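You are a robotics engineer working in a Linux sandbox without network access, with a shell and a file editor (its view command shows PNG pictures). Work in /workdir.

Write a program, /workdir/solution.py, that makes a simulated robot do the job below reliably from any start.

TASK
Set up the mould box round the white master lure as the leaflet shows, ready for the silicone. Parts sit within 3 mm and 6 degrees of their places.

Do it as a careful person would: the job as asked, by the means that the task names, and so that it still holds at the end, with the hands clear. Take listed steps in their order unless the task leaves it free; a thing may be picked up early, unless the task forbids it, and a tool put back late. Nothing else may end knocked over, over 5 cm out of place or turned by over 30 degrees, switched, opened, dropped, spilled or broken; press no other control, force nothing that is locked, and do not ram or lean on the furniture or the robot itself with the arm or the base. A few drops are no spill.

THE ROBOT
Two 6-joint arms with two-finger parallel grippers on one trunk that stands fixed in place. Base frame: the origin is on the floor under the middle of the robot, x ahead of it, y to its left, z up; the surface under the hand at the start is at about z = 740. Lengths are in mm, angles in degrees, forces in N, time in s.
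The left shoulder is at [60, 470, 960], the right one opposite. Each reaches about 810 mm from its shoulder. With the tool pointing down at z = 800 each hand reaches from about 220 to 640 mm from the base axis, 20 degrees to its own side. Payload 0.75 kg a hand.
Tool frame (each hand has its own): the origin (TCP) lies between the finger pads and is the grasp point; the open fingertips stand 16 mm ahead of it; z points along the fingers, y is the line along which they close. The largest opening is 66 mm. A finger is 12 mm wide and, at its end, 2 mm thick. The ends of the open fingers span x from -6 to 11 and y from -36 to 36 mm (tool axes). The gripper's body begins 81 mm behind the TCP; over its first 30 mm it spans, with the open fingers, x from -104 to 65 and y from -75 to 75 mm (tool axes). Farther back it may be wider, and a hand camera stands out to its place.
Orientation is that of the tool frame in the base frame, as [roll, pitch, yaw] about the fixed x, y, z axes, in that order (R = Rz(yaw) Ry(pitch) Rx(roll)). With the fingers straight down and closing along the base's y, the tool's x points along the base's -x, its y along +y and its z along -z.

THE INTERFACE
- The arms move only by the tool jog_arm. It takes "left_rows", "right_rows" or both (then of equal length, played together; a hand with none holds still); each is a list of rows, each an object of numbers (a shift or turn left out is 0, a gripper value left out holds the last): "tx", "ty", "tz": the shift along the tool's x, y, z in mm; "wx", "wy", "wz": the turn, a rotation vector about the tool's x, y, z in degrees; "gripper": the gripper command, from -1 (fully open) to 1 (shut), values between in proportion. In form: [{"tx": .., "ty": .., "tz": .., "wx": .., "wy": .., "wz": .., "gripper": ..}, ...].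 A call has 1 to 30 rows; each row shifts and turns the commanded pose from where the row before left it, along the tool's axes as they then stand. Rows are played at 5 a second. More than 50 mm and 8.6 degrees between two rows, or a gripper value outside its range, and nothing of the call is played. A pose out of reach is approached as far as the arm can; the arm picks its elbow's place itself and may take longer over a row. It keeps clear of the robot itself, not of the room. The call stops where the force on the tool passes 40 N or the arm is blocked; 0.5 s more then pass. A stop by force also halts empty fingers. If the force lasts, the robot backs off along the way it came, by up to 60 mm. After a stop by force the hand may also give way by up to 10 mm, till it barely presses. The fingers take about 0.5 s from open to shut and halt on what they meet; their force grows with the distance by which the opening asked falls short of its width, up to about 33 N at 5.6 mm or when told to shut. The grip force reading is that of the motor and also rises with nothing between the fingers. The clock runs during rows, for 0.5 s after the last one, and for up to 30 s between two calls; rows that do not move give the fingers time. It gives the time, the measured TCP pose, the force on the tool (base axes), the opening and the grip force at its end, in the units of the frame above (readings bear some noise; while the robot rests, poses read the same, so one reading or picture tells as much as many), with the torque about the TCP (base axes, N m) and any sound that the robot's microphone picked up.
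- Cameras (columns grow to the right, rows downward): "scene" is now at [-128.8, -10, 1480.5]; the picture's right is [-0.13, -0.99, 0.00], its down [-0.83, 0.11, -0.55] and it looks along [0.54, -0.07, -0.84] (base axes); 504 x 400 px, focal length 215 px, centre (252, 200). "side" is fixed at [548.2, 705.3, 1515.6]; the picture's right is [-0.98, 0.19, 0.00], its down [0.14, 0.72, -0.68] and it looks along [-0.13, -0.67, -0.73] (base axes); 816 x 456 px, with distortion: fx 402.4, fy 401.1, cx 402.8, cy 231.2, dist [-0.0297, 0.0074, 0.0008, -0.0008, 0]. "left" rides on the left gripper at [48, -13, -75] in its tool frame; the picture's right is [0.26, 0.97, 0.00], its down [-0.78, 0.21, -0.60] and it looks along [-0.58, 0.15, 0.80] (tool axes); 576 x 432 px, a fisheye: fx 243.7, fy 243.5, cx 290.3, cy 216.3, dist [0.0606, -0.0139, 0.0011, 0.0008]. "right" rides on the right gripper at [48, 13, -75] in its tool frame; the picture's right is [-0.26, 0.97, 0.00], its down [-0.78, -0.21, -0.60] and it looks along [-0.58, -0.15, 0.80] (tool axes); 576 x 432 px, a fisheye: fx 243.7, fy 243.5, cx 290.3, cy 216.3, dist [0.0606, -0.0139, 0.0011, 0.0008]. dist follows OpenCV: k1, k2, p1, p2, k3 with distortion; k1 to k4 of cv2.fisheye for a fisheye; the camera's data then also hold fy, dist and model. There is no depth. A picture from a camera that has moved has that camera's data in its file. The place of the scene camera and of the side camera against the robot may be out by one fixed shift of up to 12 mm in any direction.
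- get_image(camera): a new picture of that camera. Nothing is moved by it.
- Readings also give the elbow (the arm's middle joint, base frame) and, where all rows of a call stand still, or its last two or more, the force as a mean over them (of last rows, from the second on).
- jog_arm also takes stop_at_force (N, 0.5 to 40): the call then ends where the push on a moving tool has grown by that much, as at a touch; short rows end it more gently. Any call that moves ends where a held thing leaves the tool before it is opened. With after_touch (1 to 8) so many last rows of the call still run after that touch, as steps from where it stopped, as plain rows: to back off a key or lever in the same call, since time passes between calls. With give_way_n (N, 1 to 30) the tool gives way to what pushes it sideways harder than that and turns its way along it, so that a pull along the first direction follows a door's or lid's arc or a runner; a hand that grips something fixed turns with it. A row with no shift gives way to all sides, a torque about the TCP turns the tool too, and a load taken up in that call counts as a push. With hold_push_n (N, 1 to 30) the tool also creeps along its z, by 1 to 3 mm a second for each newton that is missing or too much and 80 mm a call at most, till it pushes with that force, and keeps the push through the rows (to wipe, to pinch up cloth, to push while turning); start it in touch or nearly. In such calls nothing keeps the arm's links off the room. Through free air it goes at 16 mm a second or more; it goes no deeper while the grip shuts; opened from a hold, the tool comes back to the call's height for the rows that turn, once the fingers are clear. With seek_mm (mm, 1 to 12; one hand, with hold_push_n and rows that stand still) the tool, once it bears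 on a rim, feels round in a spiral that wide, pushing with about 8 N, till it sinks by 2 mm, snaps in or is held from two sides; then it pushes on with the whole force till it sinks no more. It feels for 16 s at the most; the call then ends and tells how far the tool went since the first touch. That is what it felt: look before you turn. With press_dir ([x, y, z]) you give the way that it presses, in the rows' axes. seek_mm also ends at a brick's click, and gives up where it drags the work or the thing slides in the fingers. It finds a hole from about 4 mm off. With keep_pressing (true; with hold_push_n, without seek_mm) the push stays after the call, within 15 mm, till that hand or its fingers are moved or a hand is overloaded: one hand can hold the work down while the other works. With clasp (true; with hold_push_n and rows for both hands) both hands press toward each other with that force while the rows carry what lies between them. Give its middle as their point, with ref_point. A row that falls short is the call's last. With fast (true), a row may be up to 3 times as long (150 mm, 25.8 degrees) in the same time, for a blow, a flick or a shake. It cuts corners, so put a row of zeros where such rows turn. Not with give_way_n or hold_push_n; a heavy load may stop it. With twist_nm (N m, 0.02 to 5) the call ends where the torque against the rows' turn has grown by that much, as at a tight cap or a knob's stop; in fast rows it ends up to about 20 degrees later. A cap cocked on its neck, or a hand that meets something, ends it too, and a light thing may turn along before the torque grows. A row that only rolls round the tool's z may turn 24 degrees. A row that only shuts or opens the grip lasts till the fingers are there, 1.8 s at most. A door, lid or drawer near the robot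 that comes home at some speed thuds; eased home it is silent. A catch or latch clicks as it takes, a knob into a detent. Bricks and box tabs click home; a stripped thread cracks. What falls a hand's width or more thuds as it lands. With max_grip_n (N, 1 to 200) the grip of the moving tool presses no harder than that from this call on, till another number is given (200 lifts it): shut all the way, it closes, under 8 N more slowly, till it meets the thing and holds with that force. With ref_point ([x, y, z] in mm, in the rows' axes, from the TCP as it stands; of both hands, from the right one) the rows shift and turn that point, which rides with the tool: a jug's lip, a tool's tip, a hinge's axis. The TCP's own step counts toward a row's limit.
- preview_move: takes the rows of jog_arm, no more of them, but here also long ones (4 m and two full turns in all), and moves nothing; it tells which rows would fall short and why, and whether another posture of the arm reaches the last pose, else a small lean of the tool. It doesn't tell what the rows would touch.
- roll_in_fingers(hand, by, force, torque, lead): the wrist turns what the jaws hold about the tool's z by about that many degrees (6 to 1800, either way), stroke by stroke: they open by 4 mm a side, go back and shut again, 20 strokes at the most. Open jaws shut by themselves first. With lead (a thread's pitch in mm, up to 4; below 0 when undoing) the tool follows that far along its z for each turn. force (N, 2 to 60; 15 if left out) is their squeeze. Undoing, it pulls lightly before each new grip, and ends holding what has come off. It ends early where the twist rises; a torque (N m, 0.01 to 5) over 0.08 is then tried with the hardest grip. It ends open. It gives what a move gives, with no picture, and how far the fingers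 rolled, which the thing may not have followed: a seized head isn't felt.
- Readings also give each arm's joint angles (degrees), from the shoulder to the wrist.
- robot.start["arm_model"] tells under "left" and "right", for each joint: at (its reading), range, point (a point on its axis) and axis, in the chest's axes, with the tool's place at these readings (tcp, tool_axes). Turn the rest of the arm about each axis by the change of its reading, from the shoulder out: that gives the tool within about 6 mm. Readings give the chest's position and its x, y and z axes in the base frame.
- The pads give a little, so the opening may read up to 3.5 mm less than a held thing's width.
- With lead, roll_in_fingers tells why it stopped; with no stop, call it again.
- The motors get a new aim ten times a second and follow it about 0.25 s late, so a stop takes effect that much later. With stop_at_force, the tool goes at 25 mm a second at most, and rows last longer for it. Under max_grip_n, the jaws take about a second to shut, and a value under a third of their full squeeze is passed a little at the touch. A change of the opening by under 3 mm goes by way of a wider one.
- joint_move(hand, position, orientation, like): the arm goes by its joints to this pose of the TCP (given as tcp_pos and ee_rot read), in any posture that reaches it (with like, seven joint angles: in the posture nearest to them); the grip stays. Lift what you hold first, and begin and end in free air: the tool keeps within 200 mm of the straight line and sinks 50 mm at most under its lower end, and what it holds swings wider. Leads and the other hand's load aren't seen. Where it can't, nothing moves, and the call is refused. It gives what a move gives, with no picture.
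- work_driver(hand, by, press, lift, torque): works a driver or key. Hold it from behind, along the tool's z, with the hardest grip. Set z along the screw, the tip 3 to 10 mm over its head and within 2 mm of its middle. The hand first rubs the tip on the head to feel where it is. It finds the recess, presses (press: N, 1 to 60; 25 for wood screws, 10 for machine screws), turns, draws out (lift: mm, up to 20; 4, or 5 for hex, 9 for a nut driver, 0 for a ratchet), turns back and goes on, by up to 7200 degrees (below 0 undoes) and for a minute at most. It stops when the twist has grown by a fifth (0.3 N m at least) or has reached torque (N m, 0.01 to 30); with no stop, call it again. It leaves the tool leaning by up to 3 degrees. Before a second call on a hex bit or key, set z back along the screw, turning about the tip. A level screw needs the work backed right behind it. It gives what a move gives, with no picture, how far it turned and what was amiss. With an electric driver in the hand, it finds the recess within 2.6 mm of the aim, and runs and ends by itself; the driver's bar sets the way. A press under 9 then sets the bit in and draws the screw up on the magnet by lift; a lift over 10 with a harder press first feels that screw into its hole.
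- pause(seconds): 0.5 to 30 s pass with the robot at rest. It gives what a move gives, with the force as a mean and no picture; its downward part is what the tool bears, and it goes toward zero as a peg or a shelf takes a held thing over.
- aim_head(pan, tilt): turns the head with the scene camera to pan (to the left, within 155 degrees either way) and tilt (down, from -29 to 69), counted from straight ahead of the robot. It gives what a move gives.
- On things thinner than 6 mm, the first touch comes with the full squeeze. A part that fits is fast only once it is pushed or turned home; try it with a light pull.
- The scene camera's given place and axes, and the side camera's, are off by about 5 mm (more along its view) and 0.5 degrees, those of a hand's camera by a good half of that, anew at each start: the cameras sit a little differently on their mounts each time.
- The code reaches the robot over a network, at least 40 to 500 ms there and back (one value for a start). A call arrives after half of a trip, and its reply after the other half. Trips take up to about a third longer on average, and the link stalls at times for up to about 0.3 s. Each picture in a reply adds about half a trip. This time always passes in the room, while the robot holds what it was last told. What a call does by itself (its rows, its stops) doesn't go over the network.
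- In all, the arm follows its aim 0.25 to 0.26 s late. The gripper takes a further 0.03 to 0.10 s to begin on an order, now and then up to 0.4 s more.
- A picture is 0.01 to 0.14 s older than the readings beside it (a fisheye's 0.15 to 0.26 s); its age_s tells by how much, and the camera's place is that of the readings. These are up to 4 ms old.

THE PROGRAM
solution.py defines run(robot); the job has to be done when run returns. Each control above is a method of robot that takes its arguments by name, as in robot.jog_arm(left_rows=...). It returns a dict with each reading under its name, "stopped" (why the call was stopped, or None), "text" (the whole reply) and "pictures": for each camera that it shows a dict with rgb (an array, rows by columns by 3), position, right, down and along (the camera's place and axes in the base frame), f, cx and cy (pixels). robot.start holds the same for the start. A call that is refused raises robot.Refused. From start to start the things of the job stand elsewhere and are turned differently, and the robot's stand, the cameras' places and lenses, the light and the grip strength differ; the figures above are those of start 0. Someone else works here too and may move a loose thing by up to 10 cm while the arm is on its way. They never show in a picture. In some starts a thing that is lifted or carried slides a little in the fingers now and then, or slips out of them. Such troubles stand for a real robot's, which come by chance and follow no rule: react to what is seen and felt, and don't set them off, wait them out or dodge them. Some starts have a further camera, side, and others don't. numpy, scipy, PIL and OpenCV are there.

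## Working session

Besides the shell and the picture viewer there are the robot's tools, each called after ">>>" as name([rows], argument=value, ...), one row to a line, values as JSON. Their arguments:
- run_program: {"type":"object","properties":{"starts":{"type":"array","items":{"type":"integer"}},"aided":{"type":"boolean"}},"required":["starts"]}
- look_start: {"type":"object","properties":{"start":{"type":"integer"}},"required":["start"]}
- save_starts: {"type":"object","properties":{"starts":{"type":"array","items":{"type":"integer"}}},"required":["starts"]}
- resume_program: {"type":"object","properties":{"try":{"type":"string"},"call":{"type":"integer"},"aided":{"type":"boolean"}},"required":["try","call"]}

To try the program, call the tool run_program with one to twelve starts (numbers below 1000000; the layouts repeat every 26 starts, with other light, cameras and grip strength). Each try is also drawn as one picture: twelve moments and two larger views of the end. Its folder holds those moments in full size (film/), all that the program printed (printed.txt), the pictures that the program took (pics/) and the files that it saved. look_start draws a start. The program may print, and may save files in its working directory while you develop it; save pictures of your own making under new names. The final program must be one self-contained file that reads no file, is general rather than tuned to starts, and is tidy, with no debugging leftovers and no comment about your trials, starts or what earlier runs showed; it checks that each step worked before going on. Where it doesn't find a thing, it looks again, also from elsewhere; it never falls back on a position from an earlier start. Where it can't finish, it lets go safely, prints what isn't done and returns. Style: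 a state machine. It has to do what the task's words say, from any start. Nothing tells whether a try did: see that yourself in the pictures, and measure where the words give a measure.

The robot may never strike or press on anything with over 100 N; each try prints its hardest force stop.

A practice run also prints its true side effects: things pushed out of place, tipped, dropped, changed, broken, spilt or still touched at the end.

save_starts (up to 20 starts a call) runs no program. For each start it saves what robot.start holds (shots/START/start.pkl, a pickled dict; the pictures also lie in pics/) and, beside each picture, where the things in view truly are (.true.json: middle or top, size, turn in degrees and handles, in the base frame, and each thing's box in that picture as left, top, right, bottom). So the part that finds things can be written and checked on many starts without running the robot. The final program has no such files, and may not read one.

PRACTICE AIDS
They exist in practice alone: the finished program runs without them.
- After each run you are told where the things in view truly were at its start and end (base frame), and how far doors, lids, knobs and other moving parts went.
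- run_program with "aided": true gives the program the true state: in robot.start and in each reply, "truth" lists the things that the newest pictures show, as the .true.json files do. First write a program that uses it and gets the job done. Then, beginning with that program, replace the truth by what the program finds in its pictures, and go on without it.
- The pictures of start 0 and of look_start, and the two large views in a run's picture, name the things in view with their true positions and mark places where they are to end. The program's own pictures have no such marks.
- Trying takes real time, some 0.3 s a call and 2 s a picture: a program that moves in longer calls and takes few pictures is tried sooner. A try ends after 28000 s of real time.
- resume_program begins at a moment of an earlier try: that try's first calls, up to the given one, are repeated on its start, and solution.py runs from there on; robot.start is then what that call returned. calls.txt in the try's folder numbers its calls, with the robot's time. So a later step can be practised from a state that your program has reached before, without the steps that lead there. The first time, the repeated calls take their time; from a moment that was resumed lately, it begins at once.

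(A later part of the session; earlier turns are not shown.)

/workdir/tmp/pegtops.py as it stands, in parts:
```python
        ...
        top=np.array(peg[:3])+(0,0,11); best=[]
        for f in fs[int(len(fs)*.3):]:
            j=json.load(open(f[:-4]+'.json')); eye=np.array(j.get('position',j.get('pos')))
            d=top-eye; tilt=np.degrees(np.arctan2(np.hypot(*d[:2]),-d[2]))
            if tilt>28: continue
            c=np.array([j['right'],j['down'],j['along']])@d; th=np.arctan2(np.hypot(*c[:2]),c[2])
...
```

View /workdir/tmp/b.png

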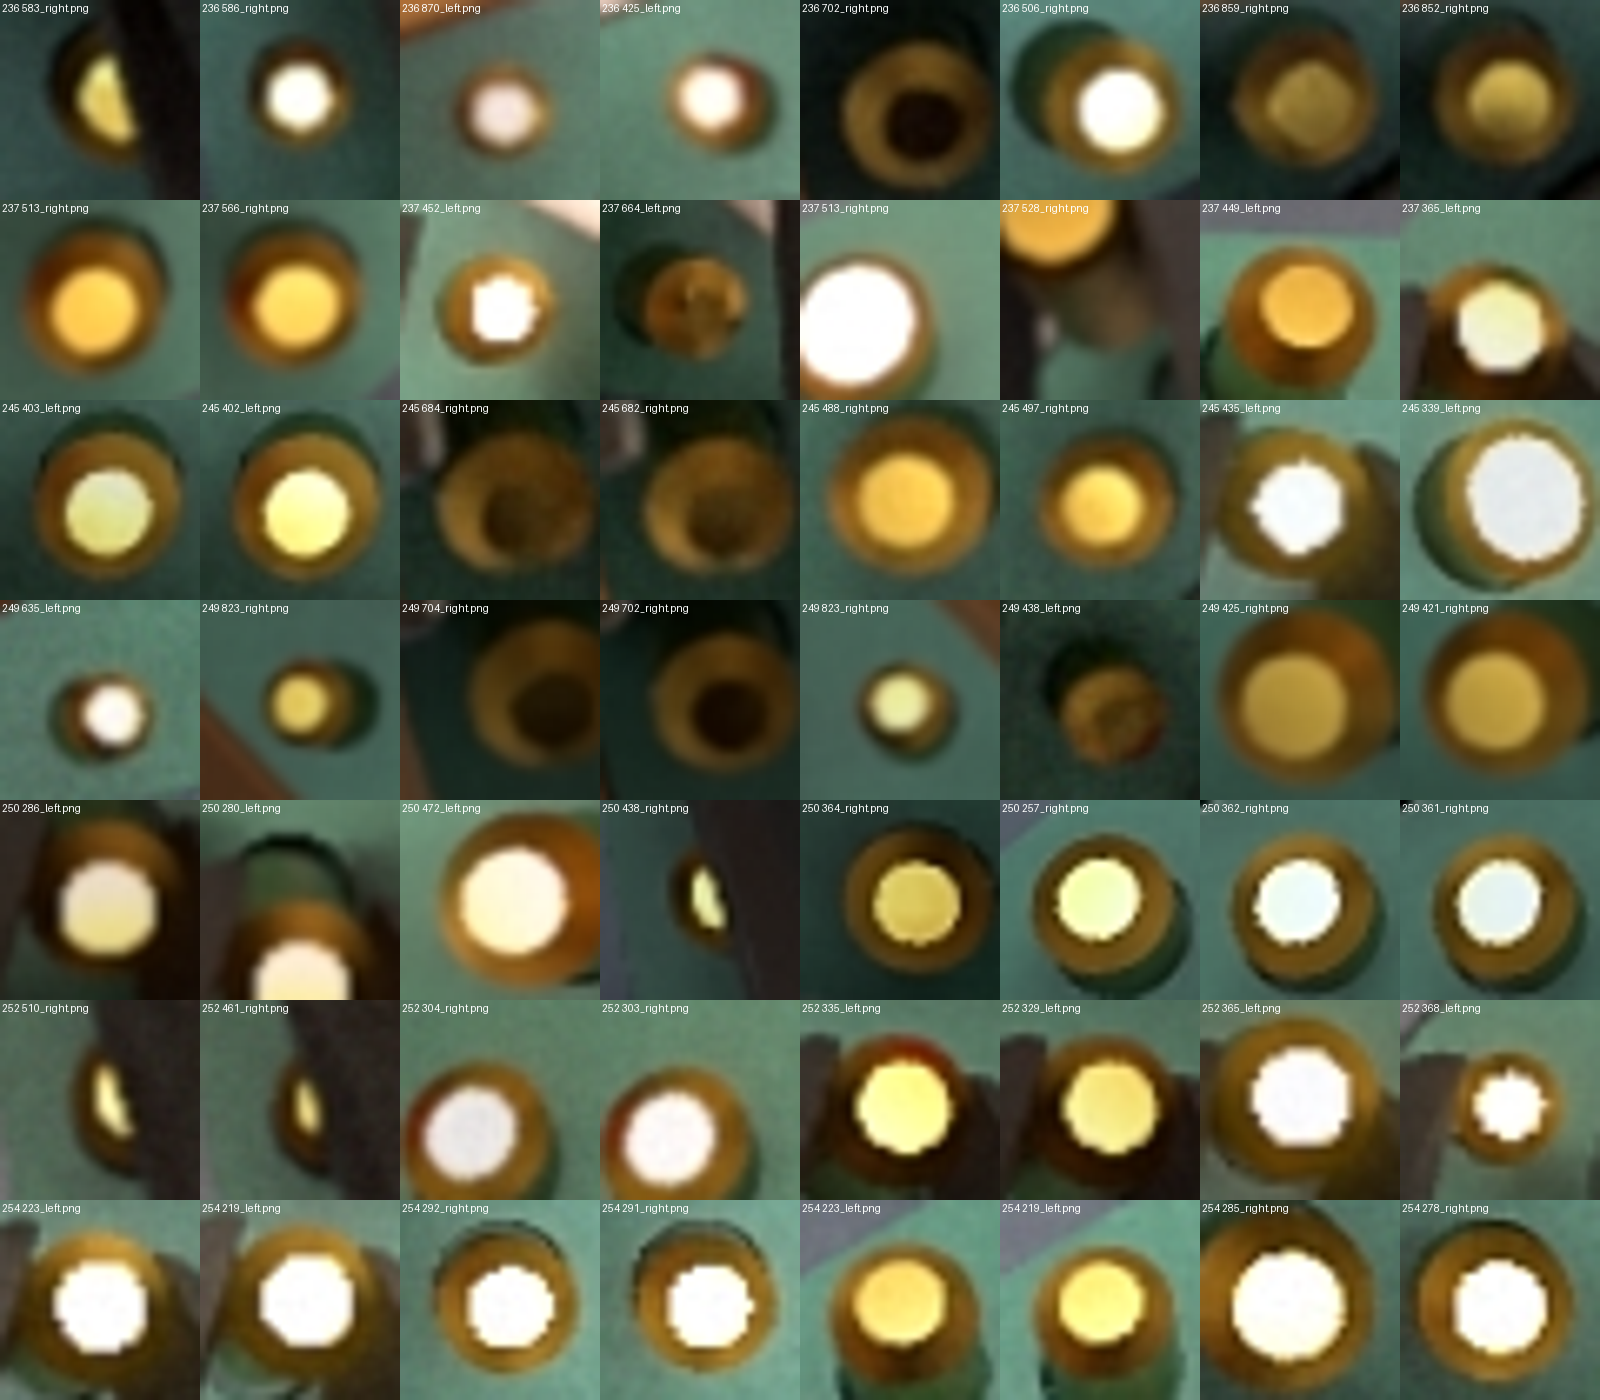

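```bash
cd /workdir && sed -i 's/fs\[int(len(fs)\*.3):\]/fs[int(len(fs)*.68):]/; s/if tilt>28/if tilt>36/' tmp/pegtops.py && python3 tmp/pegtops.py 029_start237 030_start245 029_start236 031_start250 031_start252 030_start244 031_start251
```

```text
(no output)
```

View /workdir/tmp/b.png

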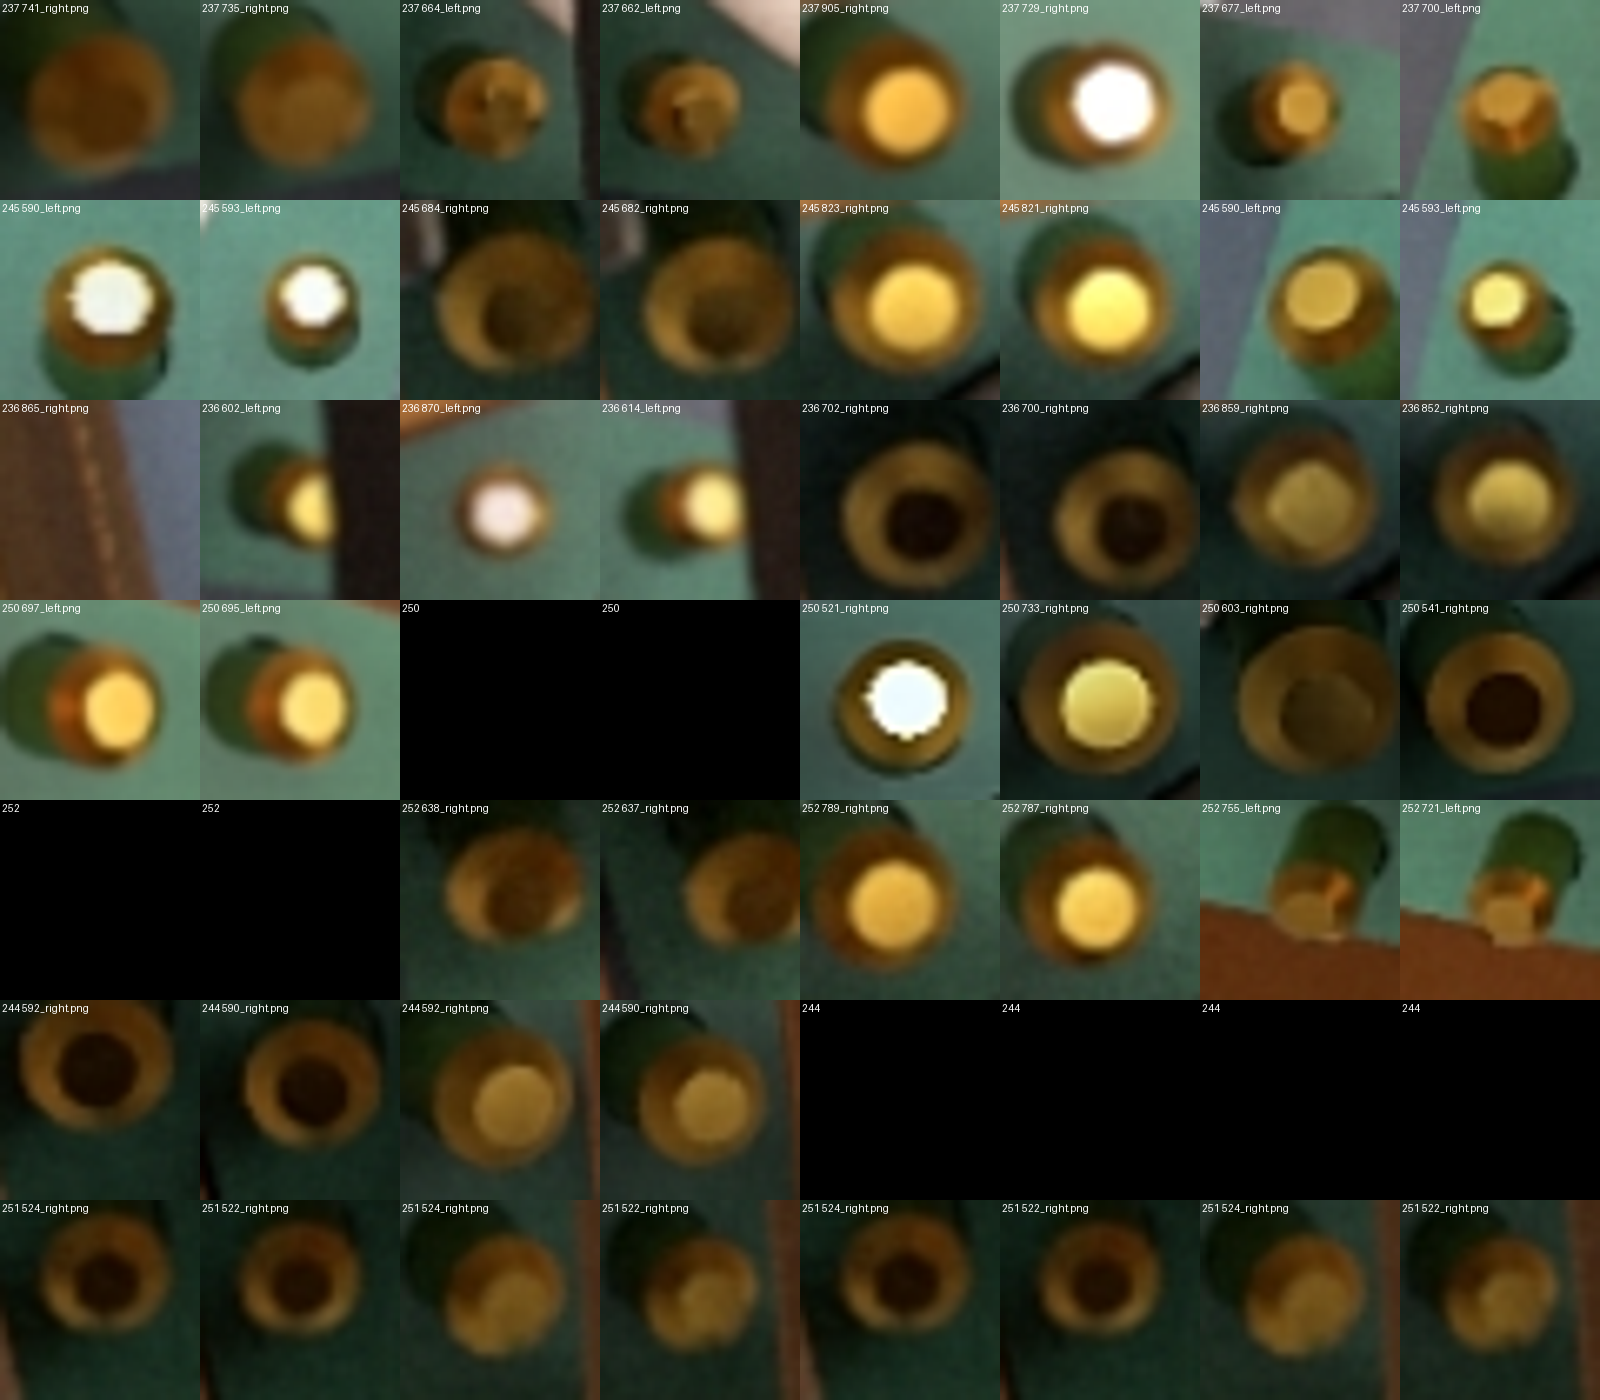

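```bash
cd /workdir && md5sum solution.py runs/029_start232/solution.py runs/031_start255/solution.py && grep -lE "^[A-Z_]+: " runs/0{29,30,31}_*/printed.txt | wc -l && cat runs/0{29,30,31}_*/printed.txt | sort | uniq -c | sort -rn; python3 tmp/ends.py $(seq 232 255) | grep -oE "[0-9.]+/[0-9]+" | awk -F/ '{if($1>d)d=$1; if($2>a)a=$2} END{print "worst",d,"mm",a,"deg"}'
```

```text
e15ca73d25629182ad01a0114dd75f9d  solution.py
e15ca73d25629182ad01a0114dd75f9d  runs/029_start232/solution.py
e15ca73d25629182ad01a0114dd75f9d  runs/031_start255/solution.py
13
      3 GRASP: the part is no longer in the fingers
      3 GRASP: the hand was stopped
      3 CHECK: the bed does not sit in its place
      2 The post is not where it was.
      2 SEAT: the peg has slid in the fingers
      2 GRASP: the post was not gripped
      2 GRASP: the peg was not gripped
      2 GRASP: the lure was not gripped
      1 The lure is not where it was.
      1 The bed is not where it was.
      1 SEAT: the peg would not go into its place
      1 SEAT: the part is no longer in the fingers
      1 SEAT: the hand was stopped
      1 INSPECT: the plate is not where it was
      1 GRASP: the place is out of reach
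      1 GRASP: the bed was not gripped
worst 2.4 mm 3 deg
```

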